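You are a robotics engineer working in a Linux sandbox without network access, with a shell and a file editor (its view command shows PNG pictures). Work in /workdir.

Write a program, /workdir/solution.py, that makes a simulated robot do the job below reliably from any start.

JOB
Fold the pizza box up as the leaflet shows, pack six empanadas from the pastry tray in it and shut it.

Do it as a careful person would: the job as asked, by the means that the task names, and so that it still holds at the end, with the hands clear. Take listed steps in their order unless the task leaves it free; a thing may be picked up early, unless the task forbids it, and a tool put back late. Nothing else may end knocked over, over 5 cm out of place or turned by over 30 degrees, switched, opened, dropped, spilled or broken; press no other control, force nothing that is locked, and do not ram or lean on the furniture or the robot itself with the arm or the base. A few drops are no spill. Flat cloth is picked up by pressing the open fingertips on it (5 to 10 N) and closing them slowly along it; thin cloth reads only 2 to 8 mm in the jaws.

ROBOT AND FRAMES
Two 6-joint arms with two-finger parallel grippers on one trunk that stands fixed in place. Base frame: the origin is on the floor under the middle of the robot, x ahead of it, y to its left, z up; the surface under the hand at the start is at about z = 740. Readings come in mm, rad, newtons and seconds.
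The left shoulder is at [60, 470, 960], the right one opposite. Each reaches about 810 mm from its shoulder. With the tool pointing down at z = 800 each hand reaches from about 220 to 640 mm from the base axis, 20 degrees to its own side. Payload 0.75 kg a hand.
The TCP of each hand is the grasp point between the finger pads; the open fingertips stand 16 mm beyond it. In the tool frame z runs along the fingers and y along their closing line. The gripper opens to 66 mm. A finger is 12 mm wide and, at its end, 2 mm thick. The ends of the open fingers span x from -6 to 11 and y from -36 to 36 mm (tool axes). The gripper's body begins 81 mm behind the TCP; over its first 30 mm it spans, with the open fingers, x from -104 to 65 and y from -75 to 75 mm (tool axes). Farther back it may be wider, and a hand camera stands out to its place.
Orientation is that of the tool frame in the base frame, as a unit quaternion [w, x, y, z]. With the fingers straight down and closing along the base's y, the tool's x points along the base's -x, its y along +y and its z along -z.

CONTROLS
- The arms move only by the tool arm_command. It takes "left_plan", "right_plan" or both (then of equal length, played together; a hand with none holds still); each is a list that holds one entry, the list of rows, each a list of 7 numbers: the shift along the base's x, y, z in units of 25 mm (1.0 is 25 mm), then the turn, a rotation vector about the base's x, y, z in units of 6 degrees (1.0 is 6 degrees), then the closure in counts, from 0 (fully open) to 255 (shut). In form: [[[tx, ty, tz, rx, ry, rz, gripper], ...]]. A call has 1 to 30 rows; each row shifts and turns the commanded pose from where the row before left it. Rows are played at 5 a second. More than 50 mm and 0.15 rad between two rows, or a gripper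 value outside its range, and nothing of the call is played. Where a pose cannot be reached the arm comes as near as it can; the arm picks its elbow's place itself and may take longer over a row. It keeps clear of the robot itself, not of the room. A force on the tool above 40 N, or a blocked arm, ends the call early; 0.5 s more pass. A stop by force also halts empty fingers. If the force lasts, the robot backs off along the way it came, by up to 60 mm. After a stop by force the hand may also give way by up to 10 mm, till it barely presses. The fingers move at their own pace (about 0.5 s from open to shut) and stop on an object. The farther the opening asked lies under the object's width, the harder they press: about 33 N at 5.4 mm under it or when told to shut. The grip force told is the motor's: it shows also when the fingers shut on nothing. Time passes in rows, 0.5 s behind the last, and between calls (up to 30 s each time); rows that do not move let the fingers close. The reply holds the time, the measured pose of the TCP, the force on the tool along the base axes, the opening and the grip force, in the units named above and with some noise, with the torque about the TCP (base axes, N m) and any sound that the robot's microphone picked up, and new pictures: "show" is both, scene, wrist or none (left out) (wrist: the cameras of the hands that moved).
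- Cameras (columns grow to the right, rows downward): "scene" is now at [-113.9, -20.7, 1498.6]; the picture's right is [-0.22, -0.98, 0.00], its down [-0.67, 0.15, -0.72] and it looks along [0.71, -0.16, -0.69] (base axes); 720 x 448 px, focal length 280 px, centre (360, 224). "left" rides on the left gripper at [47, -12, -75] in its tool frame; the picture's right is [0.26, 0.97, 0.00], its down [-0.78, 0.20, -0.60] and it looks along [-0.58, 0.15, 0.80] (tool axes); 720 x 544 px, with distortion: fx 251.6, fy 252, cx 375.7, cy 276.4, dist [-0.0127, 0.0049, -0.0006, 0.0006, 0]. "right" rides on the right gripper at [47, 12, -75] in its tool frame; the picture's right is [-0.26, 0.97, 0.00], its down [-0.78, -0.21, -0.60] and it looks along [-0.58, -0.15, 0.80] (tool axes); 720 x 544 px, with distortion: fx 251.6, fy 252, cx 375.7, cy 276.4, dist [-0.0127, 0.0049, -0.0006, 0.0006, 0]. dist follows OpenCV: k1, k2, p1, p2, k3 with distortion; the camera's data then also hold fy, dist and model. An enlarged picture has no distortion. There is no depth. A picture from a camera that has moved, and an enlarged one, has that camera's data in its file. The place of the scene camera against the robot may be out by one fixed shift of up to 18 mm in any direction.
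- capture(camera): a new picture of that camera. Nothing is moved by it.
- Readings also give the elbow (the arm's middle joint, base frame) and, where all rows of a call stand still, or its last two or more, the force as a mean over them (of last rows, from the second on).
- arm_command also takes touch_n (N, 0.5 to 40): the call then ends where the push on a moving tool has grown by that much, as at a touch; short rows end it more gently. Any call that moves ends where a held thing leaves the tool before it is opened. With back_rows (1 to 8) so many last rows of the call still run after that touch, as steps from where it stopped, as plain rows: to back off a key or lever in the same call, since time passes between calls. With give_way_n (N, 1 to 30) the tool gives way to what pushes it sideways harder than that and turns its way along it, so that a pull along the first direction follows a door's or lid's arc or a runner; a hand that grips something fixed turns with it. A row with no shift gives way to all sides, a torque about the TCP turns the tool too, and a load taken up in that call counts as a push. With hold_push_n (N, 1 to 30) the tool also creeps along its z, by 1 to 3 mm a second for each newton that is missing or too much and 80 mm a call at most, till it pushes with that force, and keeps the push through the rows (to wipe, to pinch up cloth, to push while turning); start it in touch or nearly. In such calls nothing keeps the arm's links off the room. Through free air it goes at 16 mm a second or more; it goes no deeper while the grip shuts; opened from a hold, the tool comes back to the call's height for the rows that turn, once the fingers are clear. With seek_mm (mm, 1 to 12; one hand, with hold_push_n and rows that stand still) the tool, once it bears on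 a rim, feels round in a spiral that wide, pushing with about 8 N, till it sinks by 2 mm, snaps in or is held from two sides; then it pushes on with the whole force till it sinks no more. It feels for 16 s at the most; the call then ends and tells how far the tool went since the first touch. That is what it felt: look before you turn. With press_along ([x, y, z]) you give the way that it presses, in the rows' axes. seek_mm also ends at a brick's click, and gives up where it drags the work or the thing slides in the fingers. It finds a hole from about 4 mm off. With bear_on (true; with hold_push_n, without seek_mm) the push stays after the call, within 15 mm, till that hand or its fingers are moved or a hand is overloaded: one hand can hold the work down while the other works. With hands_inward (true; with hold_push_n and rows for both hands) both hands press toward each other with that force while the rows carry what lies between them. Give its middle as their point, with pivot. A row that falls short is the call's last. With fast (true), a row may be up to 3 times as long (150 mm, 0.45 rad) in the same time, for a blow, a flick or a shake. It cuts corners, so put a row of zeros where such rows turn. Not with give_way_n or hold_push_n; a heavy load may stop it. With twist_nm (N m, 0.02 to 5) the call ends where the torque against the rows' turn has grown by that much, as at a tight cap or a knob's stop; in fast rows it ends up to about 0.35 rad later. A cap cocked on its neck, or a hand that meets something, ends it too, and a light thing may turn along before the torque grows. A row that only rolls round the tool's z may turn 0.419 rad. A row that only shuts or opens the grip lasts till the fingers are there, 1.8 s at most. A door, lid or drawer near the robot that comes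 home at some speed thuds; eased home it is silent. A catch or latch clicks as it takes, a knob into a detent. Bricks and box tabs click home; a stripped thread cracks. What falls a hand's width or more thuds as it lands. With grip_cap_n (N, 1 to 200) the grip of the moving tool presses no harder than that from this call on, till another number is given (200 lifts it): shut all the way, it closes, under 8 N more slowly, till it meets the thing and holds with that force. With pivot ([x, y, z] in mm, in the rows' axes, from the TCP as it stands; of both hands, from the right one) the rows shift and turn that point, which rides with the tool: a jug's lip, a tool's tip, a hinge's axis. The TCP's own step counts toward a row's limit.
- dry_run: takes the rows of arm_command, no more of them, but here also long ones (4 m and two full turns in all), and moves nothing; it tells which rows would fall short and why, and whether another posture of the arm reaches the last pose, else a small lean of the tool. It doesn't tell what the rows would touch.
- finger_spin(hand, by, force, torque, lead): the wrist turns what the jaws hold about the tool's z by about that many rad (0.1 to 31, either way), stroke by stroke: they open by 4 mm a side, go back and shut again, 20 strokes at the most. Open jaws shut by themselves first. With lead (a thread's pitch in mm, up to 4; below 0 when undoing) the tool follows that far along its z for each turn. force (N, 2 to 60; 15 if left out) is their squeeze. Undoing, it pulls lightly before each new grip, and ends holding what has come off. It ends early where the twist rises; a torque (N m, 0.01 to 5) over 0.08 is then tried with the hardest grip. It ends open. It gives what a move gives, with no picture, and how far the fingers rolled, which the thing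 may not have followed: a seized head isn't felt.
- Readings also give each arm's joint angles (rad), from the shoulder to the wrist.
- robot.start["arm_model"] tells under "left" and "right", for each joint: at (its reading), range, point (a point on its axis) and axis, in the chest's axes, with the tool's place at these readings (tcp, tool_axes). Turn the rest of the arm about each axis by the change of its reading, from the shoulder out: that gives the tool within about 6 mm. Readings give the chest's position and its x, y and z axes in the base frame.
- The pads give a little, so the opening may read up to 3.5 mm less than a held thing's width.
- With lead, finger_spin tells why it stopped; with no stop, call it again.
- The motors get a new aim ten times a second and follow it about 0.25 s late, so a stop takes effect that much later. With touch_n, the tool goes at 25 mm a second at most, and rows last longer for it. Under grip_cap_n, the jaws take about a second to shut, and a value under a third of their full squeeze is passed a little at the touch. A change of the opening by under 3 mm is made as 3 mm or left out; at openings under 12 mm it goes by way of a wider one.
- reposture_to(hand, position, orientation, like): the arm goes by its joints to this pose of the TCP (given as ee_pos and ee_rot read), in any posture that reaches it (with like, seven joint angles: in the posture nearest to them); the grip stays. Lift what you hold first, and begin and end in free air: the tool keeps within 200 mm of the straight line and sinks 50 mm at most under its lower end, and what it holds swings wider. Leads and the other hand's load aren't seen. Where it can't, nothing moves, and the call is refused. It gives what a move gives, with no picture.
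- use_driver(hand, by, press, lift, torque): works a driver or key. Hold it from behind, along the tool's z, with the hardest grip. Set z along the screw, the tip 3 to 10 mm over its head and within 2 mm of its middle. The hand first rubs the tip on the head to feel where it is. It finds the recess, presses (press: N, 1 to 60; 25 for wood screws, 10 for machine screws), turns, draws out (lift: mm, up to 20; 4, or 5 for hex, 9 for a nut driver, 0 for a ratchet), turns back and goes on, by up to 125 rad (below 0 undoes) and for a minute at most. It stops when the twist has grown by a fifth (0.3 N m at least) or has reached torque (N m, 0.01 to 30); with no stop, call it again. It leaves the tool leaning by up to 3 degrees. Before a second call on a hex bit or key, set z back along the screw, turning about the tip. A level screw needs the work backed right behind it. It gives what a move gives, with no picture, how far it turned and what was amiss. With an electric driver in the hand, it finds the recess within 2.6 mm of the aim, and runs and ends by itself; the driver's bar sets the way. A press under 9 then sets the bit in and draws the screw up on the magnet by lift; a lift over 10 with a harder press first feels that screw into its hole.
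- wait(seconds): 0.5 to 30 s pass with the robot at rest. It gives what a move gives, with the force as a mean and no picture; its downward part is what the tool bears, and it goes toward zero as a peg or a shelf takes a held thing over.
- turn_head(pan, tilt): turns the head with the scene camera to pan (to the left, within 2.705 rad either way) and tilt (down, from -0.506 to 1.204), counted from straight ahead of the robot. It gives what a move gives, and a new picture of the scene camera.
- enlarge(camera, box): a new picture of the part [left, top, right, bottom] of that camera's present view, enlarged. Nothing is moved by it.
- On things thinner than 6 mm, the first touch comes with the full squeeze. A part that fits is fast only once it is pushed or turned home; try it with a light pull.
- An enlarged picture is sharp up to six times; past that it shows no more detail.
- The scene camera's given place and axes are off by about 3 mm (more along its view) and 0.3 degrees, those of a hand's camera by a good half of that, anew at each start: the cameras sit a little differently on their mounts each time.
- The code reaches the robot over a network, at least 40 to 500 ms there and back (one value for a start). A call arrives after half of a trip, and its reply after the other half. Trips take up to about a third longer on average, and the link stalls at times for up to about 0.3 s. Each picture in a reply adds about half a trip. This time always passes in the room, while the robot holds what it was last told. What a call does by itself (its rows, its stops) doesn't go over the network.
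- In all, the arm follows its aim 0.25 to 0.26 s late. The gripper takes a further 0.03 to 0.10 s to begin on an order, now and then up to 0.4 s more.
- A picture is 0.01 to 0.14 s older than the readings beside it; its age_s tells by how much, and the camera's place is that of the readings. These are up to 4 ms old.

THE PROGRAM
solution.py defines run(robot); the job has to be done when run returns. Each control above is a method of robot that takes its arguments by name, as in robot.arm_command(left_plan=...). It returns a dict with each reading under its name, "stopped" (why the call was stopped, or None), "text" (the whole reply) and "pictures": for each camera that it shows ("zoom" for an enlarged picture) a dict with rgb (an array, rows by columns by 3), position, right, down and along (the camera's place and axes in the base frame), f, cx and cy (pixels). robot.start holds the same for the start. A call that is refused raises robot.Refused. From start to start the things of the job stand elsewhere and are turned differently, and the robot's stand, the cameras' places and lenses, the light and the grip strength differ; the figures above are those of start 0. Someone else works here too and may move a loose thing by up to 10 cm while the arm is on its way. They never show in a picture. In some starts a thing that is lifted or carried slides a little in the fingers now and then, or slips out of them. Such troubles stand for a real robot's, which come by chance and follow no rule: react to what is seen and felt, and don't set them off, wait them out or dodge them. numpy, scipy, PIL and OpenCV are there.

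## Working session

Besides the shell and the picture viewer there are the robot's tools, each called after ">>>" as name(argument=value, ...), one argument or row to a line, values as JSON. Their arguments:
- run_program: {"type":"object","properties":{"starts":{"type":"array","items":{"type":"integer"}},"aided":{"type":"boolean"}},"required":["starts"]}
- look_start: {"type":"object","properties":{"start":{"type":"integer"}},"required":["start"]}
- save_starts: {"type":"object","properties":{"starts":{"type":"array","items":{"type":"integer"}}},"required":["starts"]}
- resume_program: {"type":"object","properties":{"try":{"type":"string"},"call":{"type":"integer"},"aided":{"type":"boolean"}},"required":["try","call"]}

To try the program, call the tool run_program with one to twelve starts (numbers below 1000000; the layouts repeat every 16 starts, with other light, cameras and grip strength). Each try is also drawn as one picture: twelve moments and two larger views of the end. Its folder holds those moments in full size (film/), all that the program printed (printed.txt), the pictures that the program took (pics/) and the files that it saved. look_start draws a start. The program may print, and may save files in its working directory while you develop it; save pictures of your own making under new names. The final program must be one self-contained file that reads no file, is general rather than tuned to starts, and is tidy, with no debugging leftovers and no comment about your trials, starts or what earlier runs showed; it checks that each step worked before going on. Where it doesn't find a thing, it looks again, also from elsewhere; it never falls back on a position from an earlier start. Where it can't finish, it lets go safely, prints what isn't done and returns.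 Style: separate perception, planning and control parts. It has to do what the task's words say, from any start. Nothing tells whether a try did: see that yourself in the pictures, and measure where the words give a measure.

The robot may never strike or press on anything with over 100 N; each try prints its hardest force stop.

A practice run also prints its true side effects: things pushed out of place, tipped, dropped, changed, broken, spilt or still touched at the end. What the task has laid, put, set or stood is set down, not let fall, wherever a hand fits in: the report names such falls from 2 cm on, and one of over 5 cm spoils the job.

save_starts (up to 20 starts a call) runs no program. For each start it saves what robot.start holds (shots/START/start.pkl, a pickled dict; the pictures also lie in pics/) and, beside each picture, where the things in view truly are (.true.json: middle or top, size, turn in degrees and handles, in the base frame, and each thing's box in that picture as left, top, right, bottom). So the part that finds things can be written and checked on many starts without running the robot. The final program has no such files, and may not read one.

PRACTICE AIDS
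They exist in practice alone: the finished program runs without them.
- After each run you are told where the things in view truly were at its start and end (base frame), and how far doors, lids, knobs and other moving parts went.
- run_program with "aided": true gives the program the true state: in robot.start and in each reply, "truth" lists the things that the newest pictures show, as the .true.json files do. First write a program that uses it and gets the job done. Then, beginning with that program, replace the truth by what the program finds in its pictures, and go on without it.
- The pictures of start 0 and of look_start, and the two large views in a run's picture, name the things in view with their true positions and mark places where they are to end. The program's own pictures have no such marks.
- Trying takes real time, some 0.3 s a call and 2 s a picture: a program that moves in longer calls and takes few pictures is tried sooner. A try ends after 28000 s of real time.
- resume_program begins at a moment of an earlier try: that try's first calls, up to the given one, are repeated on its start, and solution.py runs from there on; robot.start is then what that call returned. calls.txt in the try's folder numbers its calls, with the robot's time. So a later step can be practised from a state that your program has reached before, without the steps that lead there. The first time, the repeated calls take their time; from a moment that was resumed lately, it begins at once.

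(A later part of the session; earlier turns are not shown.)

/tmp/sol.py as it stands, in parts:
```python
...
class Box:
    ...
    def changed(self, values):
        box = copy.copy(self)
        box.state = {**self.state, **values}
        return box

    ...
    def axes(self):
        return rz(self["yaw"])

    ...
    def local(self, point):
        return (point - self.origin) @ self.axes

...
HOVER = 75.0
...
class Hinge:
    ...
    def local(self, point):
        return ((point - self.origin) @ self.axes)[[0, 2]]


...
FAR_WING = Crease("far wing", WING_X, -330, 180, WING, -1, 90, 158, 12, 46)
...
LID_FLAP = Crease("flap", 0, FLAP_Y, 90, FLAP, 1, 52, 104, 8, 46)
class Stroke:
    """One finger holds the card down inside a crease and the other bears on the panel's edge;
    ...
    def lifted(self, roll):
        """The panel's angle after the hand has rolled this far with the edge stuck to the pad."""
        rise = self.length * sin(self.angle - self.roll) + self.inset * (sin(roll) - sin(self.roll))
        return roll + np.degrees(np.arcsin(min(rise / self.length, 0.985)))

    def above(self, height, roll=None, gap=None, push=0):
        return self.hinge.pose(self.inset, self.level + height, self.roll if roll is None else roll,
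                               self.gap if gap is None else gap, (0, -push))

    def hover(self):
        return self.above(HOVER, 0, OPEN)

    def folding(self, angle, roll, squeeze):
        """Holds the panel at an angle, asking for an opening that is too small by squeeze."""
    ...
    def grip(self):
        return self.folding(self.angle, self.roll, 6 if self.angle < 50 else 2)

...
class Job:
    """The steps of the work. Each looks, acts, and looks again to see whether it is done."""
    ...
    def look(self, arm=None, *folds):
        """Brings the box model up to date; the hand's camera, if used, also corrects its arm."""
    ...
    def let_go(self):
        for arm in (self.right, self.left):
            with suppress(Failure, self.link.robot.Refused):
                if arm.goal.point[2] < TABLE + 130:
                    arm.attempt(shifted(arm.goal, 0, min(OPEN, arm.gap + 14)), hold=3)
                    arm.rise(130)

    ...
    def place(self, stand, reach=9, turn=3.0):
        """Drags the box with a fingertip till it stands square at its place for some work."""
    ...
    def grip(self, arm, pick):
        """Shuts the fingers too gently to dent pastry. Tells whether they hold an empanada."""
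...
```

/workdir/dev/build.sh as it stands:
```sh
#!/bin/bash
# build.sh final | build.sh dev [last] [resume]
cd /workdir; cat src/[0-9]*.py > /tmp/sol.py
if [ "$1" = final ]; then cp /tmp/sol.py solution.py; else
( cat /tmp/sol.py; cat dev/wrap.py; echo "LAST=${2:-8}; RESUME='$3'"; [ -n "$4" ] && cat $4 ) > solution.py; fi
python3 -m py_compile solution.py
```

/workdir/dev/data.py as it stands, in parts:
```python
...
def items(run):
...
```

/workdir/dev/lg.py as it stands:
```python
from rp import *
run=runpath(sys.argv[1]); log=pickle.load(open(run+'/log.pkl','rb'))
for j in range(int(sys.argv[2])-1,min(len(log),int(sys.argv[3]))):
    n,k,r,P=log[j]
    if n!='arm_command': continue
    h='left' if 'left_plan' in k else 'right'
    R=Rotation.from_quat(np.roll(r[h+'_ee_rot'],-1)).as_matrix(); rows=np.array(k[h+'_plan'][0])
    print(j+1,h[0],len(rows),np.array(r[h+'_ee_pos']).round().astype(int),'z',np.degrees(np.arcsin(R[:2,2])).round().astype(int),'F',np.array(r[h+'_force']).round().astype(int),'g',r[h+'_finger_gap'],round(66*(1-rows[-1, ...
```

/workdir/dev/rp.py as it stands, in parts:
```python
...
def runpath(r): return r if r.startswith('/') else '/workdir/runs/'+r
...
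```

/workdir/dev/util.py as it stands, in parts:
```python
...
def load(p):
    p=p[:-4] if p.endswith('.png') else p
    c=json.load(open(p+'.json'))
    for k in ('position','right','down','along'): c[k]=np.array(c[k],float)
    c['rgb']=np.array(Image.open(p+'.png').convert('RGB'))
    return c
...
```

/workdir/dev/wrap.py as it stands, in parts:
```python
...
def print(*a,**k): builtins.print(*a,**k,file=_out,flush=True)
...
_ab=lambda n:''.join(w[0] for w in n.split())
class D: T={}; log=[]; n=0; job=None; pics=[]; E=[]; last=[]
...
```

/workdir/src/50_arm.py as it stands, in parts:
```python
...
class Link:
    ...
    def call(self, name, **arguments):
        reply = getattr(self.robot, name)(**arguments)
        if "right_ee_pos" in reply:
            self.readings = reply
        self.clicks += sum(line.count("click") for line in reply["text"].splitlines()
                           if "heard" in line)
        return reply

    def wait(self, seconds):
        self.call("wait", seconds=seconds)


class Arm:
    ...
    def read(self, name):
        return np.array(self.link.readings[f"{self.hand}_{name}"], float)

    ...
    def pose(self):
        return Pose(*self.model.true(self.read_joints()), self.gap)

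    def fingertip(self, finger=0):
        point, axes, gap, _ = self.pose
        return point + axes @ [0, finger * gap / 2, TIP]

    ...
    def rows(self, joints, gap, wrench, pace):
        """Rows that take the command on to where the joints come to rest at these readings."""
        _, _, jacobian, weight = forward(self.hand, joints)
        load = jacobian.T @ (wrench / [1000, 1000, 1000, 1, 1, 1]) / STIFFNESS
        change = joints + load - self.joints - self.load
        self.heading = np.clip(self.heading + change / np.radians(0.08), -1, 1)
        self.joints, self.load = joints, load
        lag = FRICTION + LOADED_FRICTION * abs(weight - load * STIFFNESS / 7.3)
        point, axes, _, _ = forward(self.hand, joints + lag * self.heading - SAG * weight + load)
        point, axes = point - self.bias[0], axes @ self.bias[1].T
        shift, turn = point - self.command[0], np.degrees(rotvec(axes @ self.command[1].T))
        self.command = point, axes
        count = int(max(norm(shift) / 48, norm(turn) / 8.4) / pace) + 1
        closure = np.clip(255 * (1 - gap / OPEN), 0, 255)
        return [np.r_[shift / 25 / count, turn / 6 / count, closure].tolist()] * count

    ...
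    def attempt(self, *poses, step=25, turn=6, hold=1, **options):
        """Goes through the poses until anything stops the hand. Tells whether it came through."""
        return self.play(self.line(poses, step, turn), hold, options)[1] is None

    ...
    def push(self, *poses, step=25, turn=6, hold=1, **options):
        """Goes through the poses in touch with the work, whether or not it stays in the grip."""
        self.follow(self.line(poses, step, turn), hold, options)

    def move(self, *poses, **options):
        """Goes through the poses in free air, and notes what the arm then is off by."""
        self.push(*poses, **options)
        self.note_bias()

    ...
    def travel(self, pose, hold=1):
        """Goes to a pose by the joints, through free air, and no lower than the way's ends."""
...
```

```bash
cd /workdir/dev; python3 - <<'E'
from rp import *
run=runpath('062_start11'); log=pickle.load(open(run+'/log.pkl','rb'))
for j in (149,150):
    n,k,r,P=log[j]; print(r['text'][:420]); print(np.array(k['right_plan'][0]).round(2)); print({a:b for a,b in k.items() if 'plan' not in a})
import glob,re
for d in sorted(glob.glob('/workdir/runs/0[56]*')):
    try: s=open(d+'/out.txt').read()
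    except: continue
    f=[int(x) for x in re.findall(r'limit at (\d+) N',s)]
    if f and max(f)>60: print(d,f)
E
```

```text
time_s: 269.8
left_ee_pos: [270.0, 559.0, 986.0]
left_ee_rot: [-0.002, 0.707, 0.707, -0.003]
left_force: [0.2, 1.1, 0.6]
left_ft_torque: [-0.04, 0.07, 0.02]
left_finger_gap: 66.0
left_finger_force: 0.0
left_joint angles: [-0.4, -0.398, 0.0, 2.218, -0.002, 1.33, -1.97]
left_elbow: [3.1, 446.0, 1260.1]
right_ee_pos: [389.5, -136.2, 771.6]
right_ee_rot: [-0.005, 0.001, 0.924, 0.383]
right_force: [1.4, 0.8, 18.4]
right_f
[[-0.1 -0.1  0.1  1.3  0.   0.  60. ]
 [-0.1 -0.1  0.1  1.3  0.   0.1 61.5]
 [-0.1 -0.1  0.1  1.4  0.   0.1 63.4]
 [-0.  -0.   0.1  0.7  0.   0.  65.7]
 [-0.  -0.   0.1  0.7  0.   0.  65.7]
 [-0.1 -0.   0.1  0.7  0.   0.  68.4]
 [-0.1 -0.   0.1  0.7  0.   0.  68.4]
 [-0.1 -0.2 -0.2  1.3  0.1 -0.  71.4]]
{'show': 'wrist'}
time_s: 270.9
left_ee_pos: [270.0, 559.0, 986.0]
left_ee_rot: [-0.002, 0.707, 0.707, -0.003]
left_force: [0.1, 0.5, 0.0]
left_ft_torque: [-0.04, 0.04, 0.0]
left_finger_gap: 66.0
left_finger_force: 0.0
left_joint angles: [-0.4, -0.398, 0.0, 2.218, -0.002, 1.33, -1.97]
left_elbow: [3.1, 446.0, 1260.1]
right_ee_pos: [375.9, -130.8, 774.4]
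right_ee_rot: [-0.028, 0.007, 0.919, 0.394]
right_force: [0.0, -1.6, 8.8]
right_ft
[[ 0.   0.   0.  -0.   0.  -0.  44.3]
 [ 0.3  0.3  0.3 -0.8 -0.2  0.  40.6]
 [ 0.   0.1 -0.1 -0.9  0.  -0.  36.8]
 [ 0.   0.1 -0.1 -0.9  0.  -0.  33.1]
 [-0.1 -0.  -0.3 -1.   0.1 -0.  29.3]
 [ 0.2  0.2  0.5  0.2 -0.2 -0.  14.7]
 [ 0.1  0.2  0.3  0.1 -0.1 -0.   0. ]
 [ 0.2  0.2  0.5  0.2 -0.2 -0.1  0. ]
 [ 0.2  0.2  0.5  0.2 -0.2 -0.   0. ]
 [-0.  -0.1  0.3 -0.1  0.   0.   0. ]
 [-0.1 -0.1 -0.8 -1.1  0.3 -0.1  0. ]
 [ 0.1  0.1 -0.1 -0.9 -0.  -0.1  0. ]
 [ 0.1  0.1 -0.1 -0.9 -0.  -0.1  0. ]]
{'grip_cap_n': 12}
/workdir/runs/060_start13 [40, 44, 59, 49, 62, 40, 42]
/workdir/runs/062_start11 [45, 164]
```

```bash
cd /workdir/dev; python3 lg.py 062_start11 146 153 q | cut -c1-200;  python3 - <<'E'
from rp import *
run=runpath('062_start11'); log=pickle.load(open(run+'/log.pkl','rb'))
print(log[150][2]['stopped']); print(log[150][2]['text'][-500:])
E
python3 lg.py 062_start13 156 171 q | cut -c1-200; python3 lg.py 062_start6 84 87 q | cut -c1-200;
```

```text
146 r 4 [ 398 -122  772] z [ 1 -6] F [2 0 1] g 66.0 66 f 0 q [48 43 81 -5 60 52]  
147 r 2 [ 396 -123  760] z [ 0 -6] F [-2 -2  2] g 66.0 66 f 0 q [48 45 81 -5 59 52]  
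148 r 5 [ 398 -119  758] z [ 0 -4] F [-3 -4 11] g 65.3 66 f 0 q [47 45 81 -4 58 51]  
149 r 6 [ 398 -121  758] z [ 0 -4] F [ 0  1 20] g 60.0 54 f 10 q [47 44 81 -4 57 51]  
150 r 8 [ 390 -136  772] z [ 0 45] F [ 1  1 18] g 45.6 48 f 0 q [ 30  36 112  83  38 -41]  
151 r 13 [ 376 -131  774] z [-3 46] F [ 0 -2  9] g 54.7 66 f 0 q [ 31  36 113  84  41 -40] STOP 
152 r 10 [ 403 -119  842] z [ 1 -2] F [-4 -5  0] g 63.6 66 f 0 q [47 35 80 -3 65 49]  
stopped in row 2 (right hand): the force on the tool passed its limit at 164 N (the readings are from after the stop); the commanded pose is now the measured one
int angles: [0.539, 0.625, 0.0, 1.974, 1.461, 0.707, -0.705]
right_elbow: [252.0, -354.9, 1169.0]
right joints allow a turn about the tool's z of: [3.665, -2.269]
chest position: [-0.0, 0.1, 960.0]
chest axes: [[1.0, 0.0, 0.0002], [0.0, 1.0, 0.0], [-0.0002, 0.0, 1.0]]
head pan, tilt: [-0.199, 0.852]
stops so far: 2, the hardest at 164 N
stopped in row 2 (right hand): the force on the tool passed its limit at 164 N (the readings are from after the stop); the commanded pose is now the measured one
156 r 3 [ 384 -143  771] z [-1 44] F [ 4  4 15] g 45.7 47 f 0 q [ 30  35 113  80  38 -44]  
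157 r 13 [ 385 -140  774] z [-1 44] F [-1  1  5] g 53.6 66 f 0 q [ 30  35 113  82  38 -44]  OOR
158 r 12 [ 388 -137  779] z [ 1 42] F [1 2 1] g 56.9 66 f 0 q [ 31  34 113  80  35 -43] STOP 
159 r 10 [ 381 -111  837] z [0 2] F [-4 -5  0] g 65.9 66 f 0 q [48 33 86  1 60 42]  
162 r 3 [ 380 -109  835] z [ 1 -1] F [-4 -5  1] g 65.9 66 f 0 q [49 34 83 -1 63 44]  
163 r 4 [ 380 -110  776] z [ 1 -1] F [1 1 2] g 65.9 66 f 0 q [49 40 85 -2 55 44]  
164 r 2 [ 380 -111  765] z [ 1 -1] F [2 2 1] g 65.9 66 f 0 q [49 41 86 -2 53 44]  
165 r 5 [ 379 -112  759] z [ 0 -1] F [ 0 -1 14] g 65.2 66 f 0 q [49 42 86 -1 53 44]  
166 r 6 [ 379 -114  759] z [ 0 -1] F [ 1  5 18] g 61.6 57 f 10 q [48 42 86 -1 52 44]  
167 r 6 [ 384 -141  775] z [-1 44] F [ 2  6 17] g 54.7 49 f 5 q [ 30  35 113  80  39 -43]  
168 r 13 [ 383 -139  775] z [-2 45] F [-2 -1  6] g 55.4 66 f 0 q [ 30  35 113  81  39 -44]  OOR
169 r 12 [ 386 -137  779] z [ 0 43] F [ 0 -1  2] g 59.8 66 f 0 q [ 31  34 113  80  36 -43] STOP 
170 r 10 [ 382 -112  840] z [1 2] F [-4 -4  0] g 64.1 66 f 0 q [48 32 86  1 60 41]  
84 r 3 [ 513 -288  773] z [45  1] F [ 4  0 11] g 46.6 47 f 0 q [  30   33  118 -120   23   52]  
85 r 13 [ 515 -288  776] z [45  1] F [ 0 -1  3] g 53.1 66 f 0 q [  30   33  118 -121   24   53]  OOR
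86 r 12 [ 520 -288  777] z [42  0] F [2 0 1] g 57.5 66 f 0 q [  29   33  115 -108   19   41] STOP 
87 r 9 [ 537 -284  840] z [1 0] F [-6 -1  0] g 64.7 66 f 0 q [ 21  39  74   0  67 -72]  
```

```bash
cd /workdir/dev; python3 - <<'E'
from rp import *
np.set_printoptions(precision=2,suppress=True,linewidth=200)
for rn,js in (('062_start13',(156,157)),('062_start6',(83,84,85))):
  run=runpath(rn); log=pickle.load(open(run+'/log.pkl','rb'))
  for j in js:
    n,k,r,P=log[j]; print(j+1,[l for l in r['text'].split('\n') if 'reach' in l or 'stopped' in l]); print(np.array(k['right_plan'][0])[:7]*[25,25,25,6,6,6,1])
E
grep -h "OOR" ../runs/062*/out.txt | cut -c1-140 | head -40
```

```text
157 ["right hand out of reach, approached as far as the arm can: row 1 (row 1: the arm can't take that pose from this posture; short by 0.0 mm and 0.07 rad)"]
[[ 0.    0.    0.    0.   -0.   -0.   44.64]
 [ 6.46  8.73  8.87 -4.11 -1.85  0.2  40.92]
 [-0.4   3.65 -0.11 -4.53 -0.24  0.05 37.2 ]
 [-0.63  3.82 -0.29 -4.54 -0.18  0.08 33.48]
 [-4.52  1.79 -7.47 -5.17  0.9   0.29 29.76]
 [ 4.95  5.99 12.63  1.06 -1.2  -0.1  14.88]
 [ 3.18  4.63  8.03  0.7  -0.73 -0.1   0.  ]]
158 ['stopped in row 3 (right hand): the force on the tool passed its limit at 47 N (the readings are from after the stop); the commanded pose is now the measured one']
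[[ -7.79  -4.24 -18.93  -6.95   0.71   1.29  40.92]
 [  2.28   5.33   6.87  -4.05  -1.01   0.08  37.2 ]
 [ -0.63   3.82  -0.29  -4.54  -0.18   0.08  33.48]
 [ -4.52   1.79  -7.47  -5.17   0.9    0.29  29.76]
 [  4.95   5.99  12.63   1.06  -1.2   -0.1   14.88]
 [  3.18   4.63   8.03   0.7   -0.73  -0.1    0.  ]
 [  4.9    4.65  11.19   1.2   -1.03  -0.37   0.  ]]
84 []
[[ -8.44  -0.13   5.89   0.39 -15.3    0.08  55.94]
 [ -8.07  -2.65   4.49   0.13 -15.99  -0.09  63.38]
 [ -7.36   0.84   3.9    0.96 -16.5    0.49  74.08]]
85 ["right hand out of reach, approached as far as the arm can: row 1 (row 1: the arm can't take that pose from this posture; short by 0.0 mm and 0.052 rad)"]
[[ 0.    0.    0.    0.   -0.   -0.   47.04]
 [ 8.55  0.57  2.21  0.22  4.48 -0.32 41.66]
 [ 0.96 -1.96 -6.08 -0.69  5.54 -0.24 36.28]
 [ 0.12 -2.24 -4.78 -0.78  5.84 -0.31 30.9 ]
 [ 1.82  1.17 -0.85  0.09  5.34  0.08 25.52]
 [ 7.92  3.17 13.79  0.73 -1.56  0.08 12.76]
 [ 5.85  2.17  8.9   0.47 -1.03  0.08  0.  ]]
86 ['stopped in row 3 (right hand): the force on the tool passed its limit at 48 N (the readings are from after the stop); the commanded pose is now the measured one']
[[ -6.3   -5.78 -23.36  -0.77   7.9   -0.51  41.66]
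 [  2.93  -0.86  -0.69  -0.38   4.97  -0.27  36.28]
 [  1.41  -1.57  -1.38  -0.6    5.48  -0.32  30.9 ]
 [  1.82   1.17  -0.85   0.09   5.34   0.08  25.52]
 [  7.92   3.17  13.79   0.73  -1.56   0.08  12.76]
 [  5.85   2.17   8.9    0.47  -1.03   0.08   0.  ]
 [  7.03   3.6   12.81   0.78  -1.79   0.33   0.  ]]
   !!#62 right hand OOR: row 1 (row 1: the arm can't take that pose from this posture; short by 0.0 mm and 0.07 rad)
   !!#157 right hand OOR: row 1 (row 1: the arm can't take that pose from this posture; short by 0.0 mm and 0.07 rad)
   !!#168 right hand OOR: row 1 (row 1: the arm can't take that pose from this posture; short by 0.0 mm and 0.07 rad)
   !!#199 right hand OOR: row 1 (row 1: the arm can't take that pose from this posture; short by 0.0 mm and 0.052 rad)
   !!#64 right hand OOR: row 1 (row 1: the arm can't take that pose from this posture; short by 0.0 mm and 0.052 rad)
   !!#85 right hand OOR: row 1 (row 1: the arm can't take that pose from this posture; short by 0.0 mm and 0.052 rad)
   !!#162 right hand OOR: row 1 (row 1: the arm can't take that pose from this posture; short by 0.0 mm and 0.07 rad)
   !!#173 right hand OOR: row 1 (row 1: the arm can't take that pose from this posture; short by 0.0 mm and 0.052 rad)
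   !!#194 right hand OOR: row 1 (row 1: the arm can't take that pose from this posture; short by 0.0 mm and 0.052 rad)
   !!#215 right hand OOR: row 1 (row 1: the arm can't take that pose from this posture; short by 0.0 mm and 0.052 rad)
   !!#236 right hand OOR: row 1 (row 1: the arm can't take that pose from this posture; short by 0.0 mm and 0.052 rad)
   !!#247 right hand OOR: row 1 (row 1: the arm can't take that pose from this posture; short by 0.0 mm and 0.07 rad)
```

```bash
cd /workdir; grep -h "OOR" runs/059*/out.txt runs/060*/out.txt runs/061*/out.txt| cut -c1-150 | sed 's/#[0-9]*//' | sort | uniq -c | sort -rn | head -20; cd dev;  python3 - <<'E'
from rp import *
import glob
np.set_printoptions(precision=2,suppress=True,linewidth=200)
for run in sorted(glob.glob('/workdir/runs/062*')):
  log=pickle.load(open(run+'/log.pkl','rb'))
  for j,(n,k,r,P) in enumerate(log):
    if "can't take that pose" in r['text']:
      r0=log[j-1][2]; print(run[-8:],j+1,np.array(r0['right_ee_pos']).round(),np.degrees(np.delete(r0['right_joint angles'],2)).round(),len(log[j-1][1]['right_plan'][0]),log[j-1][1].get('fast'),r0['right_force'],r0['right_ft_torque'])
E
```

```text
      9    !! right hand OOR: row 1 (row 1: the arm can't take that pose from this posture; short by 0.0 mm and 0.052 rad)
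      7    !! right hand OOR: row 1 (row 1: the arm can't take that pose from this posture; short by 0.0 mm and 0.07 rad)
      1    !! left hand OOR: row 2 (row 2: the arm would meet the robot's body; short by 12.0 mm and 0.0 rad)
      1    !! left hand OOR: row 1 (row 1: the arm would meet the robot's body; short by 17.0 mm and 0.0 rad)
      1    !! left hand OOR: row 1 (row 1: the arm would meet the robot's body; short by 15.0 mm and 0.0 rad)
_start11 62 [ 558. -286.  775.] [  29.   38.  107. -106.   24.   39.] 7 None [3.0, 1.6, 14.4] [0.09, 0.17, -0.01]
_start13 157 [ 384. -143.  771.] [ 30.  35. 113.  80.  38. -44.] 3 True [4.0, 3.8, 15.4] [-0.13, -0.09, 0.01]
_start13 168 [ 384. -141.  775.] [ 30.  35. 113.  80.  39. -43.] 6 None [2.3, 6.5, 17.3] [-0.24, -0.17, -0.03]
_start13 199 [ 552. -657.  768.] [-28.  38. 107. 101.  21. -38.] 3 True [5.3, -1.0, 10.1] [-0.08, 0.04, -0.02]
2_start6 64 [ 516. -288.  773.] [  30.   34.  117. -119.   23.   52.] 3 True [4.2, 1.6, 12.7] [0.07, 0.07, -0.06]
2_start6 85 [ 513. -288.  773.] [  30.   33.  118. -120.   23.   52.] 3 True [4.4, 0.3, 11.2] [-0.02, 0.07, -0.01]
2_start6 162 [ 386. -170.  775.] [ 26.  34. 116.  81.  41. -46.] 6 None [5.6, 4.1, 15.2] [-0.13, -0.14, 0.08]
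2_start6 173 [ 385. -166.  775.] [ 26.  34. 116.  81.  42. -46.] 3 True [4.5, 4.7, 13.8] [-0.08, -0.13, 0.0]
2_start6 194 [ 376. -178.  774.] [ 25.  33. 118.  80.  42. -47.] 3 True [2.1, 1.1, 16.7] [-0.24, -0.07, 0.06]
2_start6 215 [ 553. -655.  771.] [-29.  38. 107. 103.  23. -39.] 3 True [3.4, -0.2, 12.5] [-0.06, 0.06, 0.03]
2_start6 236 [ 548. -650.  770.] [-28.  37. 109. 106.  23. -41.] 3 True [1.9, -0.2, 13.3] [-0.07, 0.12, -0.01]
2_start6 247 [ 545. -648.  772.] [-29.  37. 110. 106.  23. -42.] 6 None [4.8, -2.2, 14.6] [-0.14, 0.06, 0.06]
```

```bash
cd /workdir/dev;  python3 - <<'E'
from rp import *
import glob
np.set_printoptions(precision=1,suppress=True,linewidth=200)
R=[]
for run in sorted(glob.glob('/workdir/runs/062*')+glob.glob('/workdir/runs/060*')+glob.glob('/workdir/runs/059*')):
  log=pickle.load(open(run+'/log.pkl','rb'))
  for j,(n,k,r,P) in enumerate(log):
    if n!='arm_command' or 'right_plan' not in k or j==0 or 'right_joint angles' not in log[j-1][2]: continue
    r0=log[j-1][2]; q=np.degrees(np.delete(r0['right_joint angles'],2)); rows=np.array(k['right_plan'][0])
    z=abs(rows[0,:6]).max()<1e-6
    bad="can't take that pose" in r['text']
    if bad or (abs(q[3])>70 and r0['right_force'][2]>8): R.append((int(bad),int(z),*q.round(),round(r0['right_force'][2]),len(rows),log[j-1][0][:4],*np.array(r0['right_ee_pos']).round()))
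import collections
print(collections.Counter((r[0],r[1]) for r in R))
for r in sorted(R,key=lambda r:(np.sign(r[5]),np.sign(r[2]),-r[0],r[6]))[::1]:
    if r[1] or r[0]: print(*[int(x) if not isinstance(x,str) else x for x in r],end=' | ')
E
```

```text
Counter({(0, 1): 107, (1, 1): 27, (0, 0): 6})
1 1 -19 34 107 -46 35 15 12 11 arm_ 460 -697 768 | 1 1 -20 34 107 -46 35 16 11 11 arm_ 455 -698 769 | 0 1 -14 37 111 -71 43 40 17 13 arm_ 450 -697 767 | 0 1 -13 36 111 -72 43 40 16 13 arm_ 448 -695 766 | 0 1 -13 36 112 -72 43 41 16 13 arm_ 446 -696 767 | 0 1 -13 36 112 -72 43 41 15 13 arm_ 445 -693 766 | 0 1 -12 36 112 -73 43 41 14 13 arm_ 447 -690 767 | 0 1 -12 36 112 -73 43 41 18 13 arm_ 447 -688 767 | 0 1 -12 36 111 -73 44 40 16 13 arm_ 451 -691 769 | 0 1 -12 37 111 -73 44 40 13 13 arm_ 451 -692 767 | 0 1 -13 35 114 -77 46 41 17 13 arm_ 436 -699 778 | 0 1 -11 36 111 -78 46 41 19 13 arm_ 461 -692 782 | 0 1 -12 36 111 -78 46 40 16 13 arm_ 458 -697 781 | 0 1 -12 36 111 -77 46 39 16 13 arm_ 460 -696 783 | 0 1 -12 35 115 -73 46 46 16 13 arm_ 429 -688 771 | 0 1 -12 35 114 -72 46 45 18 13 arm_ 428 -689 771 | 0 1 -13 35 114 -73 46 45 15 13 arm_ 428 -693 772 | 0 1 -13 35 114 -73 46 45 16 13 arm_ 430 -696 771 | 0 1 -15 35 115 -74 47 46 15 13 arm_ 416 -709 775 | 0 1 -15 35 114 -74 47 47 16 13 arm_ 417 -711 776 | 0 1 -15 36 114 -74 47 46 17 13 arm_ 424 -710 776 | 0 1 -12 36 114 -77 47 41 15 13 arm_ 437 -700 778 | 0 1 -13 35 114 -77 47 41 17 13 arm_ 437 -704 780 | 0 1 -12 35 114 -76 47 41 18 13 arm_ 436 -699 780 | 0 1 -11 36 111 -79 47 41 17 13 arm_ 460 -694 781 | 0 1 -15 36 114 -74 48 46 25 13 arm_ 420 -712 776 | 1 1 31 30 115 -50 15 -17 14 11 arm_ 474 -272 769 | 1 1 27 36 102 -34 16 -37 20 11 arm_ 537 -257 772 | 1 1 27 37 100 -32 18 -39 16 11 arm_ 543 -258 772 | 1 1 27 38 98 -32 19 -39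 16 11 arm_ 550 -258 772 | 1 1 30 34 117 -119 23 52 13 13 arm_ 516 -288 773 | 1 1 30 33 118 -120 23 52 11 13 arm_ 513 -288 773 | 1 1 29 38 107 -106 24 39 14 13 arm_ 558 -286 775 | 0 1 28 37 110 -109 20 48 17 13 wait 544 -287 771 | 0 1 28 35 113 -114 21 52 17 13 wait 532 -289 770 | 0 1 29 34 117 -120 22 60 19 13 wait 515 -294 770 | 0 1 30 38 106 -106 22 32 14 13 arm_ 558 -272 776 | 0 1 31 36 111 -116 22 41 11 13 arm_ 535 -264 776 | 0 1 28 38 106 -105 23 38 11 13 arm_ 562 -288 775 | 0 1 28 37 108 -105 23 39 12 13 arm_ 555 -289 776 | 0 1 30 38 106 -108 23 33 11 13 arm_ 558 -271 776 | 0 1 30 39 105 -105 23 30 10 13 arm_ 563 -270 776 | 0 1 30 38 106 -104 23 30 14 13 arm_ 560 -272 777 | 0 1 31 36 112 -118 23 42 19 13 arm_ 533 -264 776 | 0 1 31 36 111 -116 23 41 12 13 arm_ 535 -265 777 | 0 1 31 36 111 -114 23 39 16 13 arm_ 534 -265 777 | 0 1 30 34 117 -119 23 52 19 13 arm_ 515 -286 773 | 0 1 30 33 118 -120 23 53 18 13 arm_ 512 -289 774 | 0 1 29 38 107 -106 24 39 19 13 wait 559 -287 777 | 0 1 29 37 108 -108 24 41 18 13 wait 554 -288 776 | 0 1 29 37 109 -109 24 42 17 13 wait 550 -288 777 | 0 1 34 30 125 -125 24 58 16 13 wait 466 -274 770 | 0 1 34 30 125 -126 24 60 22 13 wait 468 -275 770 | 0 1 34 31 124 -123 24 58 20 13 wait 470 -276 769 | 0 1 30 36 117 -119 24 60 20 13 wait 514 -292 759 | 0 1 31 34 115 -114 24 48 19 13 wait 519 -282 774 | 0 1 31 34 116 -117 24 51 20 13 wait 516 -282 774 | 0 1 31 34 118 -119 24 53 17 13 wait 512 -283 774 | 0 1 29 38 108 -106 24 39 15 13 arm_ 556 -287 776 | 0 1 34 32 121 -117 24 51 18 13 arm_ 482 -269 767 | 0 1 34 33 121 -118 24 52 16 13 arm_ 483 -269 767 | 0 1 34 32 121 -117 24 51 17 13 arm_ 480 -270 767 | 0 1 34 32 122 -118 24 52 16 13 arm_ 476 -272 767 | 0 1 29 38 107 -105 25 38 19 13 wait 557 -286 777 | 0 1 29 37 110 -111 25 44 22 13 wait 548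 -289 776 | 0 1 29 36 113 -115 25 48 19 13 wait 536 -290 777 | 0 1 30 35 115 -115 25 50 17 13 wait 528 -290 776 | 0 1 34 29 127 -127 25 60 16 13 wait 458 -279 770 | 0 1 34 30 125 -126 25 59 18 13 wait 467 -273 770 | 0 1 35 30 127 -128 25 61 18 13 wait 460 -274 769 | 0 1 35 29 128 -128 25 62 20 13 wait 455 -277 770 | 0 1 34 30 126 -125 25 60 17 13 wait 461 -279 768 | 0 1 31 33 120 -122 25 56 22 13 wait 503 -284 774 | 0 1 35 30 125 -117 25 54 16 13 arm_ 464 -280 769 | 0 1 36 30 128 -122 26 60 17 13 wait 452 -280 768 | 0 1 32 32 122 -124 26 59 21 13 wait 492 -287 775 | 0 1 35 31 125 -120 26 58 18 13 arm_ 464 -281 768 | 0 1 35 30 126 -121 26 59 21 13 arm_ 462 -282 768 | 0 1 32 37 114 -120 27 54 21 13 wait 526 -276 764 | 0 1 33 31 125 -125 27 62 20 13 wait 478 -287 772 | 0 1 33 33 120 -108 27 47 17 13 wait 490 -290 769 | 0 1 33 32 121 -110 27 49 16 13 wait 487 -290 769 | 0 1 34 31 123 -114 27 52 19 13 wait 474 -291 768 | 0 1 35 32 123 -116 27 53 19 13 wait 476 -281 768 | 0 1 36 30 126 -119 27 57 18 13 wait 460 -280 768 | 0 1 36 32 127 -123 28 61 20 13 wait 455 -283 758 | 0 1 38 31 130 -124 31 65 17 13 wait 434 -282 756 | 1 1 -28 38 107 101 21 -38 10 13 arm_ 552 -657 768 | 1 1 -25 38 98 33 23 35 16 11 arm_ 547 -655 767 | 1 1 -29 38 107 103 23 -39 12 13 arm_ 553 -655 771 | 1 1 -28 37 109 106 23 -41 13 13 arm_ 548 -650 770 | 1 1 -29 37 110 106 23 -42 15 13 arm_ 545 -648 772 | 0 1 -29 39 106 98 21 -35 13 13 arm_ 553 -661 768 | 0 1 -28 37 109 104 21 -41 10 13 arm_ 546 -654 769 | 0 1 -29 39 106 98 21 -38 11 13 arm_ 553 -657 767 | 0 1 -29 39 106 96 21 -36 19 13 arm_ 553 -656 766 | 0 1 -28 38 107 97 21 -38 12 13 arm_ 548 -653 767 | 0 1 -28 38 107 100 21 -40 18 13 arm_ 552 -652 766 | 0 1 -29 38 108 101 22 -39 14 13 arm_ 547 -656 768 | 0 1 -27 37 109 96 23 -39 10 13 arm_ 543 -631 768 |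 0 1 -27 38 109 97 23 -41 18 13 arm_ 549 -630 766 | 0 1 -27 37 108 96 23 -40 13 13 arm_ 550 -629 768 | 0 1 -32 36 112 109 24 -45 13 13 arm_ 527 -666 771 | 0 1 -31 36 112 111 24 -47 16 13 arm_ 532 -663 772 | 0 1 -31 36 112 107 24 -44 11 13 arm_ 530 -662 771 | 0 1 -31 36 111 108 24 -44 14 13 arm_ 532 -661 771 | 0 1 -29 36 112 105 24 -48 11 13 arm_ 534 -648 771 | 0 1 -29 36 111 104 24 -46 11 13 arm_ 539 -647 771 | 0 1 -29 37 111 104 24 -46 18 13 arm_ 540 -646 770 | 0 1 -27 38 108 97 24 -40 14 13 arm_ 549 -631 766 | 0 1 -29 37 109 104 24 -40 17 13 arm_ 548 -651 771 | 0 1 -30 36 112 105 25 -47 17 13 arm_ 532 -648 771 | 1 1 35 32 110 49 30 -9 20 12 arm_ 384 -149 771 | 1 1 36 34 107 47 31 -7 21 12 arm_ 391 -136 770 | 1 1 36 33 107 48 31 -7 19 12 arm_ 389 -139 770 | 1 1 30 35 113 80 38 -44 15 13 arm_ 384 -143 771 | 1 1 30 35 113 80 39 -43 17 13 arm_ 384 -141 775 | 1 1 26 34 116 81 41 -46 15 13 arm_ 386 -170 775 | 1 1 26 34 116 81 42 -46 16 13 wait 381 -166 774 | 1 1 24 33 118 81 42 -48 17 13 wait 380 -180 775 | 1 1 26 34 116 81 42 -46 14 13 arm_ 385 -166 775 | 1 1 25 33 118 80 42 -47 17 13 arm_ 376 -178 774 | 1 1 26 34 116 78 43 -46 16 13 wait 374 -169 774 | 1 1 25 33 120 80 43 -50 18 13 wait 368 -182 774 | 1 1 23 33 119 78 44 -49 16 13 wait 375 -190 774 | 0 1 30 36 112 83 38 -41 18 13 arm_ 390 -136 772 | 0 1 30 36 112 79 38 -45 16 13 arm_ 385 -142 768 | 0 1 30 35 113 79 38 -46 17 13 arm_ 380 -143 768 | 0 1 30 35 113 79 38 -47 17 13 arm_ 380 -145 767 | 0 1 30 36 113 80 39 -47 18 13 arm_ 381 -144 768 | 0 1 30 35 112 78 40 -45 18 13 arm_ 378 -137 773 | 0 1 26 34 116 81 41 -47 16 13 wait 384 -169 775 | 0 1 29 35 114 75 41 -46 15 13 arm_ 363 -153 765 | 0 1 25 33 118 80 42 -47 9 13 arm_ 377 -178 774 | 
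```

```bash
cd /workdir; python3 - <<'E'
p='src/50_arm.py'; s=open(p).read()
s=s.replace('''closure].tolist()] * count''','''closure].round(5).tolist()] * count''')
open(p,'w').write(s)
E
cat > dev/x5.py <<'E'

def trial(job,crease,N,P,r1,tilt=0):
    arm=job.right; st=Stroke(job.box.changed({crease.panel:0.0}),crease,100); h=st.hinge; st.PUSH=P; r0=st.roll
    arm.travel(st.above(HOVER)); arm.move(st.above(14))
    arm.push(st.above(3),st.above(-0.5),st.above(-0.5,push=9),step=4)
    x,st.level=h.local(arm.fingertip(h.finger)); st.inset=min(x,st.inset+1)
    ok=arm.attempt(st.above(0,push=st.PUSH),st.grip(),hold=4,grip_cap_n=N); n0=arm.read('finger_force'); g0=arm.gap
    x2,_=h.local(arm.fingertip(h.finger)); dx=x2-st.inset; st.inset=min(st.inset,x2+1)
    R=lambda:np.degrees(np.arcsin((arm.pose.axes[:,2]@h.axes[:,0])*-1))
    ra=R(); za=h.local(arm.fingertip(-h.finger))[1]-h.local(arm.fingertip(h.finger))[1]
    poses=[st.folding(st.lifted(r),r,9) for r in np.linspace(r0,r1,int((r1-r0)/3.7)+2)[1:]]; t0=job.link.readings['time_s']
    if ok: ok=arm.attempt(*poses,hold=0,show='wrist')
    S=[]; zb=h.local(arm.fingertip(-h.finger))[1]-h.local(arm.fingertip(h.finger))[1]; F=arm.read('force')@h.axes
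    for i in range(6):
        S.append(f"{D.log[-1][2].get('time_s',np.nan)-t0:.1f}:{D.T[crease.panel]*np.pi/180*crease.length:.1f}")
        if D.T[crease.panel]<1 or i==5: break
        job.link.wait(.5 if i<3 else 2); t=job.link.readings['time_s']; job.link.call('capture',camera='right'); D.log[-1][2].setdefault('time_s',t)
    print('T',f"{_ab(crease.panel):3} N{N} P{P} r{r1} dx{dx:.1f} roll{ra:.1f},{R():.1f} dz{za:.1f} lift{zb-za:.1f} g{g0:.1f},{arm.gap:.1f} n{n0:.0f},{arm.read('finger_force'):.0f} F{F[0]:.0f},{F[2]:.0f}",*S,'' if ok else 'STOP')
    arm.attempt(st.above(0,r1,66,10),st.above(10,0,66),hold=0,grip_cap_n=200); arm.move(st.hover(),hold=1)
    job.look(arm)
def expt(job):
    for c,stand in ((FAR_WING,'lid'),(LID_FLAP,'lid')):
        job.place(stand,14,5); job.right.travel(Stroke(job.box,c,70).hover(),hold=2); job.look(job.right)
        for a in ((8,21,1),(16,21,1),(25,28,1),(8,21,4),(16,21,4),(25,28,4),(16,21,8),(25,28,8)):
            try: trial(job,c,*a)
            except Blocked as e: print('BL',e); job.let_go(); job.look()
Job.steps=lambda self:[('survey',self.survey),('x',lambda:expt(self))]
E
bash dev/build.sh dev 1 '' dev/x5.py
```

```text
(no output)
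```

>>> run_program(
  starts=[4,9,13],
  aided=true,
)

```text
start 4: the program ran to its end; ended at 438 s after 345 calls; force stops 0; side effects: none; picture: runs/063_start4/film.png
truly, at the start (base frame, mm): pizza box middle [473.0, -325.0, 741.0], turned -169.0 degrees; empanada middle [582.0, 160.0, 758.0], turned -93.0 degrees; pizza box inside top [473.0, -327.0, 743.0], turned -169.0 degrees; empanada middle [500.0, 168.0, 758.0], turned -97.0 degrees; empanada middle [406.0, 60.0, 758.0], turned -98.0 degrees; empanada middle [489.0, 52.0, 758.0], turned -92.0 degrees; empanada middle [571.0, 44.0, 758.0], turned -99.0 degrees; empanada middle [417.0, 176.0, 758.0], turned -91.0 degrees; pizza box wall top middle [440.0, -164.0, 741.0], turned to -0.0 degrees (shut 90.0, open 0.0); pizza box inner wall middle [435.0, -138.0, 741.0], turned to 0.0 degrees (shut 90.0, open 0.0); pizza box front wall middle [446.0, -192.0, 741.0], turned to -0.0 degrees (shut 90.0, open 0.0); pizza box right front ear middle [298.0, -220.0, 741.0], turned to 0.0 degrees (shut 90.0, open 0.0); pastry tray middle [495.0, 110.0, 746.0], turned -95.0 degrees; pizza box right side middle [324.0, -355.0, 741.0], turned to 0.0 degrees (shut 90.0, open 0.0); pizza box left front ear middle [594.0, -161.0, 741.0], turned to 0.0 degrees (shut 90.0, open 0.0); pizza box left side middle [621.0, -296.0, 741.0], turned to 0.0 degrees (shut 90.0, open 0.0)
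truly, at the end (base frame, mm): pizza box middle [419.0, -334.0, 742.0], turned 179.0 degrees; empanada middle [582.0, 160.0, 758.0], turned -93.0 degrees; pizza box inside top [418.0, -336.0, 743.0], turned 179.0 degrees; empanada middle [500.0, 168.0, 758.0], turned -97.0 degrees; empanada middle [406.0, 60.0, 758.0], turned -98.0 degrees; empanada middle [489.0, 52.0, 758.0], turned -92.0 degrees; empanada middle [571.0, 44.0, 758.0], turned -99.0 degrees; empanada middle [417.0, 176.0, 758.0], turned -91.0 degrees; pizza box lid flap middle [410.0, -728.0, 743.0], turned to 4.0 degrees (shut 90.0, open 0.0); pizza box lid middle [413.0, -601.0, 741.0], turned to 0.0 degrees (shut 90.0, open 0.0); pizza box right lid wing middle [271.0, -602.0, 742.0], turned to 0.0 degrees (shut 90.0, open 0.0); pizza box left lid wing middle [554.0, -608.0, 742.0], turned to 2.4 degrees (shut 90.0, open 0.0); pizza box back wall middle [415.0, -470.0, 742.0], turned to -0.0 degrees (shut 90.0, open 0.0); pizza box right back ear middle [265.0, -466.0, 742.0], turned to 0.0 degrees (shut 90.0, open 0.0); pizza box left back ear middle [566.0, -473.0, 742.0], turned to 0.0 degrees (shut 90.0, open 0.0); pizza box right side middle [267.0, -331.0, 742.0], turned to 0.0 degrees (shut 90.0, open 0.0)
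truly, parts that move: pizza box wall top turns from 90 (shut) to 0 (open) degrees: -0 at the start, -0 to -0 on the way, -0 at the end; pizza box inner wall turns from 90 (shut) to 0 (open) degrees: 0 at the start, 0 to 0 on the way, 0 at the end; pizza box front wall turns from 90 (shut) to 0 (open) degrees: -0 at the start, -0 to -0 on the way, 0 at the end; pizza box right front ear turns from 90 (shut) to 0 (open) degrees: 0 at the start, 0 to 0 on the way, 0 at the end; pizza box right side turns from 90 (shut) to 0 (open) degrees: 0 at the start, 0 to 0 on the way, 0 at the end; pizza box left front ear turns from 90 (shut) to 0 (open) degrees: 0 at the start, 0 to 0 on the way, 0 at the end; pizza box left side turns from 90 (shut) to 0 (open) degrees: 0 at the start, 0 to 0 on the way, 0 at the end; pizza box right lid wing turns from 90 (shut) to 0 (open) degrees: 0 at the start, 0 to 0 on the way, 0 at the end

start 9: the program ran to its end; ended at 469 s after 354 calls; force stops 0; side effects: none; picture: runs/063_start9/film.png
truly, at the start (base frame, mm): pizza box middle [373.0, -314.0, 741.0], turned 172.0 degrees; empanada middle [408.0, 30.0, 758.0], turned -97.0 degrees; pizza box inside top [373.0, -315.0, 743.0], turned 172.0 degrees; empanada middle [414.0, 146.0, 758.0], turned -91.0 degrees; empanada middle [248.0, 155.0, 758.0], turned -89.0 degrees; empanada middle [325.0, 34.0, 758.0], turned -90.0 degrees; empanada middle [331.0, 150.0, 758.0], turned -95.0 degrees; empanada middle [242.0, 39.0, 758.0], turned -96.0 degrees; pastry tray middle [328.0, 92.0, 746.0], turned -93.0 degrees; pizza box front wall middle [392.0, -179.0, 741.0], turned to -0.0 degrees (shut 90.0, open 0.0); pizza box wall top middle [396.0,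 -151.0, 741.0], turned to -0.0 degrees (shut 90.0, open 0.0); pizza box inner wall middle [400.0, -124.0, 741.0], turned to 0.0 degrees (shut 90.0, open 0.0); pizza box left front ear middle [542.0, -198.0, 741.0], turned to 0.0 degrees (shut 90.0, open 0.0); pizza box left side middle [523.0, -335.0, 741.0], turned to 0.0 degrees (shut 90.0, open 0.0); pizza box right front ear middle [243.0, -157.0, 741.0], turned to 0.0 degrees (shut 90.0, open 0.0); pizza box right side middle [224.0, -293.0, 741.0], turned to 0.0 degrees (shut 90.0, open 0.0)
truly, at the end (base frame, mm): pizza box middle [418.0, -328.0, 742.0], turned -179.0 degrees; empanada middle [408.0, 30.0, 758.0], turned -97.0 degrees; pizza box inside top [418.0, -329.0, 743.0], turned -179.0 degrees; empanada middle [414.0, 146.0, 758.0], turned -91.0 degrees; empanada middle [248.0, 155.0, 758.0], turned -89.0 degrees; empanada middle [325.0, 34.0, 758.0], turned -90.0 degrees; empanada middle [331.0, 150.0, 758.0], turned -95.0 degrees; empanada middle [242.0, 39.0, 758.0], turned -96.0 degrees; pizza box lid flap middle [426.0, -721.0, 744.0], turned to 6.7 degrees (shut 90.0, open 0.0); pizza box lid middle [423.0, -595.0, 741.0], turned to 0.0 degrees (shut 90.0, open 0.0); pizza box left lid wing middle [565.0, -595.0, 742.0], turned to 0.1 degrees (shut 90.0, open 0.0); pizza box right lid wing middle [282.0, -601.0, 742.0], turned to 0.1 degrees (shut 90.0, open 0.0); pizza box back wall middle [420.0, -464.0, 742.0], turned to -0.0 degrees (shut 90.0, open 0.0); pizza box left back ear middle [571.0, -460.0, 742.0], turned to 0.3 degrees (shut 90.0, open 0.0); pizza box right back ear middle [270.0, -467.0, 742.0], turned to 0.0 degrees (shut 90.0, open 0.0); pizza box left side middle [569.0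, -325.0, 742.0], turned to 0.1 degrees (shut 90.0, open 0.0)
truly, parts that move: pizza box front wall turns from 90 (shut) to 0 (open) degrees: -0 at the start, -0 to -0 on the way, -0 at the end; pizza box wall top turns from 90 (shut) to 0 (open) degrees: -0 at the start, -0 to -0 on the way, 0 at the end; pizza box inner wall turns from 90 (shut) to 0 (open) degrees: 0 at the start, 0 to 0 on the way, 0 at the end; pizza box left front ear turns from 90 (shut) to 0 (open) degrees: 0 at the start, 0 to 0 on the way, 0 at the end; pizza box left side turns from 90 (shut) to 0 (open) degrees: 0 at the start, 0 to 0.1 on the way, 0.1 at the end; pizza box right front ear turns from 90 (shut) to 0 (open) degrees: 0 at the start, 0 to 0 on the way, 0 at the end; pizza box right side turns from 90 (shut) to 0 (open) degrees: 0 at the start, 0 to 0.1 on the way, 0.1 at the end; pizza box back wall turns from 90 (shut) to 0 (open) degrees: -0 at the start, -0.1 to -0 on the way, -0 at the end

start 13: the program ran to its end; ended at 533 s after 357 calls; force stops 1, the hardest at 40 N; side effects: none; picture: runs/063_start13/film.png
truly, at the start (base frame, mm): pizza box middle [311.0, -311.0, 741.0], turned -176.0 degrees; empanada middle [258.0, 29.0, 758.0], turned -90.0 degrees; pizza box inside top [311.0, -313.0, 743.0], turned -176.0 degrees; empanada middle [423.0, 37.0, 758.0], turned -91.0 degrees; empanada middle [341.0, 33.0, 758.0], turned -84.0 degrees; empanada middle [335.0, 149.0, 758.0], turned -89.0 degrees; empanada middle [418.0, 153.0, 758.0], turned -85.0 degrees; empanada middle [252.0, 145.0, 758.0], turned -83.0 degrees; pastry tray middle [338.0, 91.0, 746.0], turned -87.0 degrees; pizza box front wall middle [302.0,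 -175.0, 741.0], turned to -0.0 degrees (shut 90.0, open 0.0); pizza box left front ear middle [452.0, -164.0, 741.0], turned to 0.0 degrees (shut 90.0, open 0.0); pizza box wall top middle [300.0, -147.0, 741.0], turned to -0.0 degrees (shut 90.0, open 0.0); pizza box inner wall middle [298.0, -120.0, 741.0], turned to 0.0 degrees (shut 90.0, open 0.0); pizza box left side middle [462.0, -301.0, 741.0], turned to 0.0 degrees (shut 90.0, open 0.0); pizza box leaflet middle [670.0, -224.0, 873.0], turned -94.0 degrees; pizza box right side middle [160.0, -322.0, 741.0], turned to 0.0 degrees (shut 90.0, open 0.0)
truly, at the end (base frame, mm): pizza box middle [422.0, -330.0, 742.0], turned -178.0 degrees; empanada middle [258.0, 29.0, 758.0], turned -90.0 degrees; pizza box inside top [422.0, -331.0, 743.0], turned -178.0 degrees; empanada middle [423.0, 37.0, 758.0], turned -91.0 degrees; empanada middle [341.0, 33.0, 758.0], turned -84.0 degrees; empanada middle [335.0, 149.0, 758.0], turned -89.0 degrees; empanada middle [418.0, 153.0, 758.0], turned -85.0 degrees; empanada middle [252.0, 145.0, 758.0], turned -83.0 degrees; pizza box lid flap middle [434.0, -723.0, 744.0], turned to 7.0 degrees (shut 90.0, open 0.0); pizza box lid middle [431.0, -597.0, 741.0], turned to 0.0 degrees (shut 90.0, open 0.0); pizza box left lid wing middle [572.0, -596.0, 742.0], turned to 0.1 degrees (shut 90.0, open 0.0); pizza box right lid wing middle [289.0, -605.0, 742.0], turned to 0.1 degrees (shut 90.0, open 0.0); pizza box back wall middle [426.0, -466.0, 742.0], turned to -0.0 degrees (shut 90.0, open 0.0); pizza box left back ear middle [577.0, -461.0, 742.0], turned to 0.2 degrees (shut 90.0, open 0.0); pizza box right back ear middle [276.0, -470.0, 742.0], turned to 0.1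 degrees (shut 90.0, open 0.0); pizza box left side middle [573.0, -325.0, 742.0], turned to 0.2 degrees (shut 90.0, open 0.0)
truly, parts that move: pizza box front wall turns from 90 (shut) to 0 (open) degrees: -0 at the start, -0 to -0 on the way, 0 at the end; pizza box left front ear turns from 90 (shut) to 0 (open) degrees: 0 at the start, 0 to 0 on the way, 0 at the end; pizza box wall top turns from 90 (shut) to 0 (open) degrees: -0 at the start, -0 to -0 on the way, 0 at the end; pizza box inner wall turns from 90 (shut) to 0 (open) degrees: 0 at the start, 0 to 0 on the way, 0 at the end; pizza box left side turns from 90 (shut) to 0 (open) degrees: 0 at the start, 0 to 0.2 on the way, 0.2 at the end; pizza box right side turns from 90 (shut) to 0 (open) degrees: 0 at the start, 0 to 0.1 on the way, 0 at the end; pizza box back wall turns from 90 (shut) to 0 (open) degrees: -0 at the start, -0.1 to -0 on the way, -0 at the end; pizza box lid turns from 90 (shut) to 0 (open) degrees: 0 at the start, -0.1 to 0 on the way, 0 at the end
```

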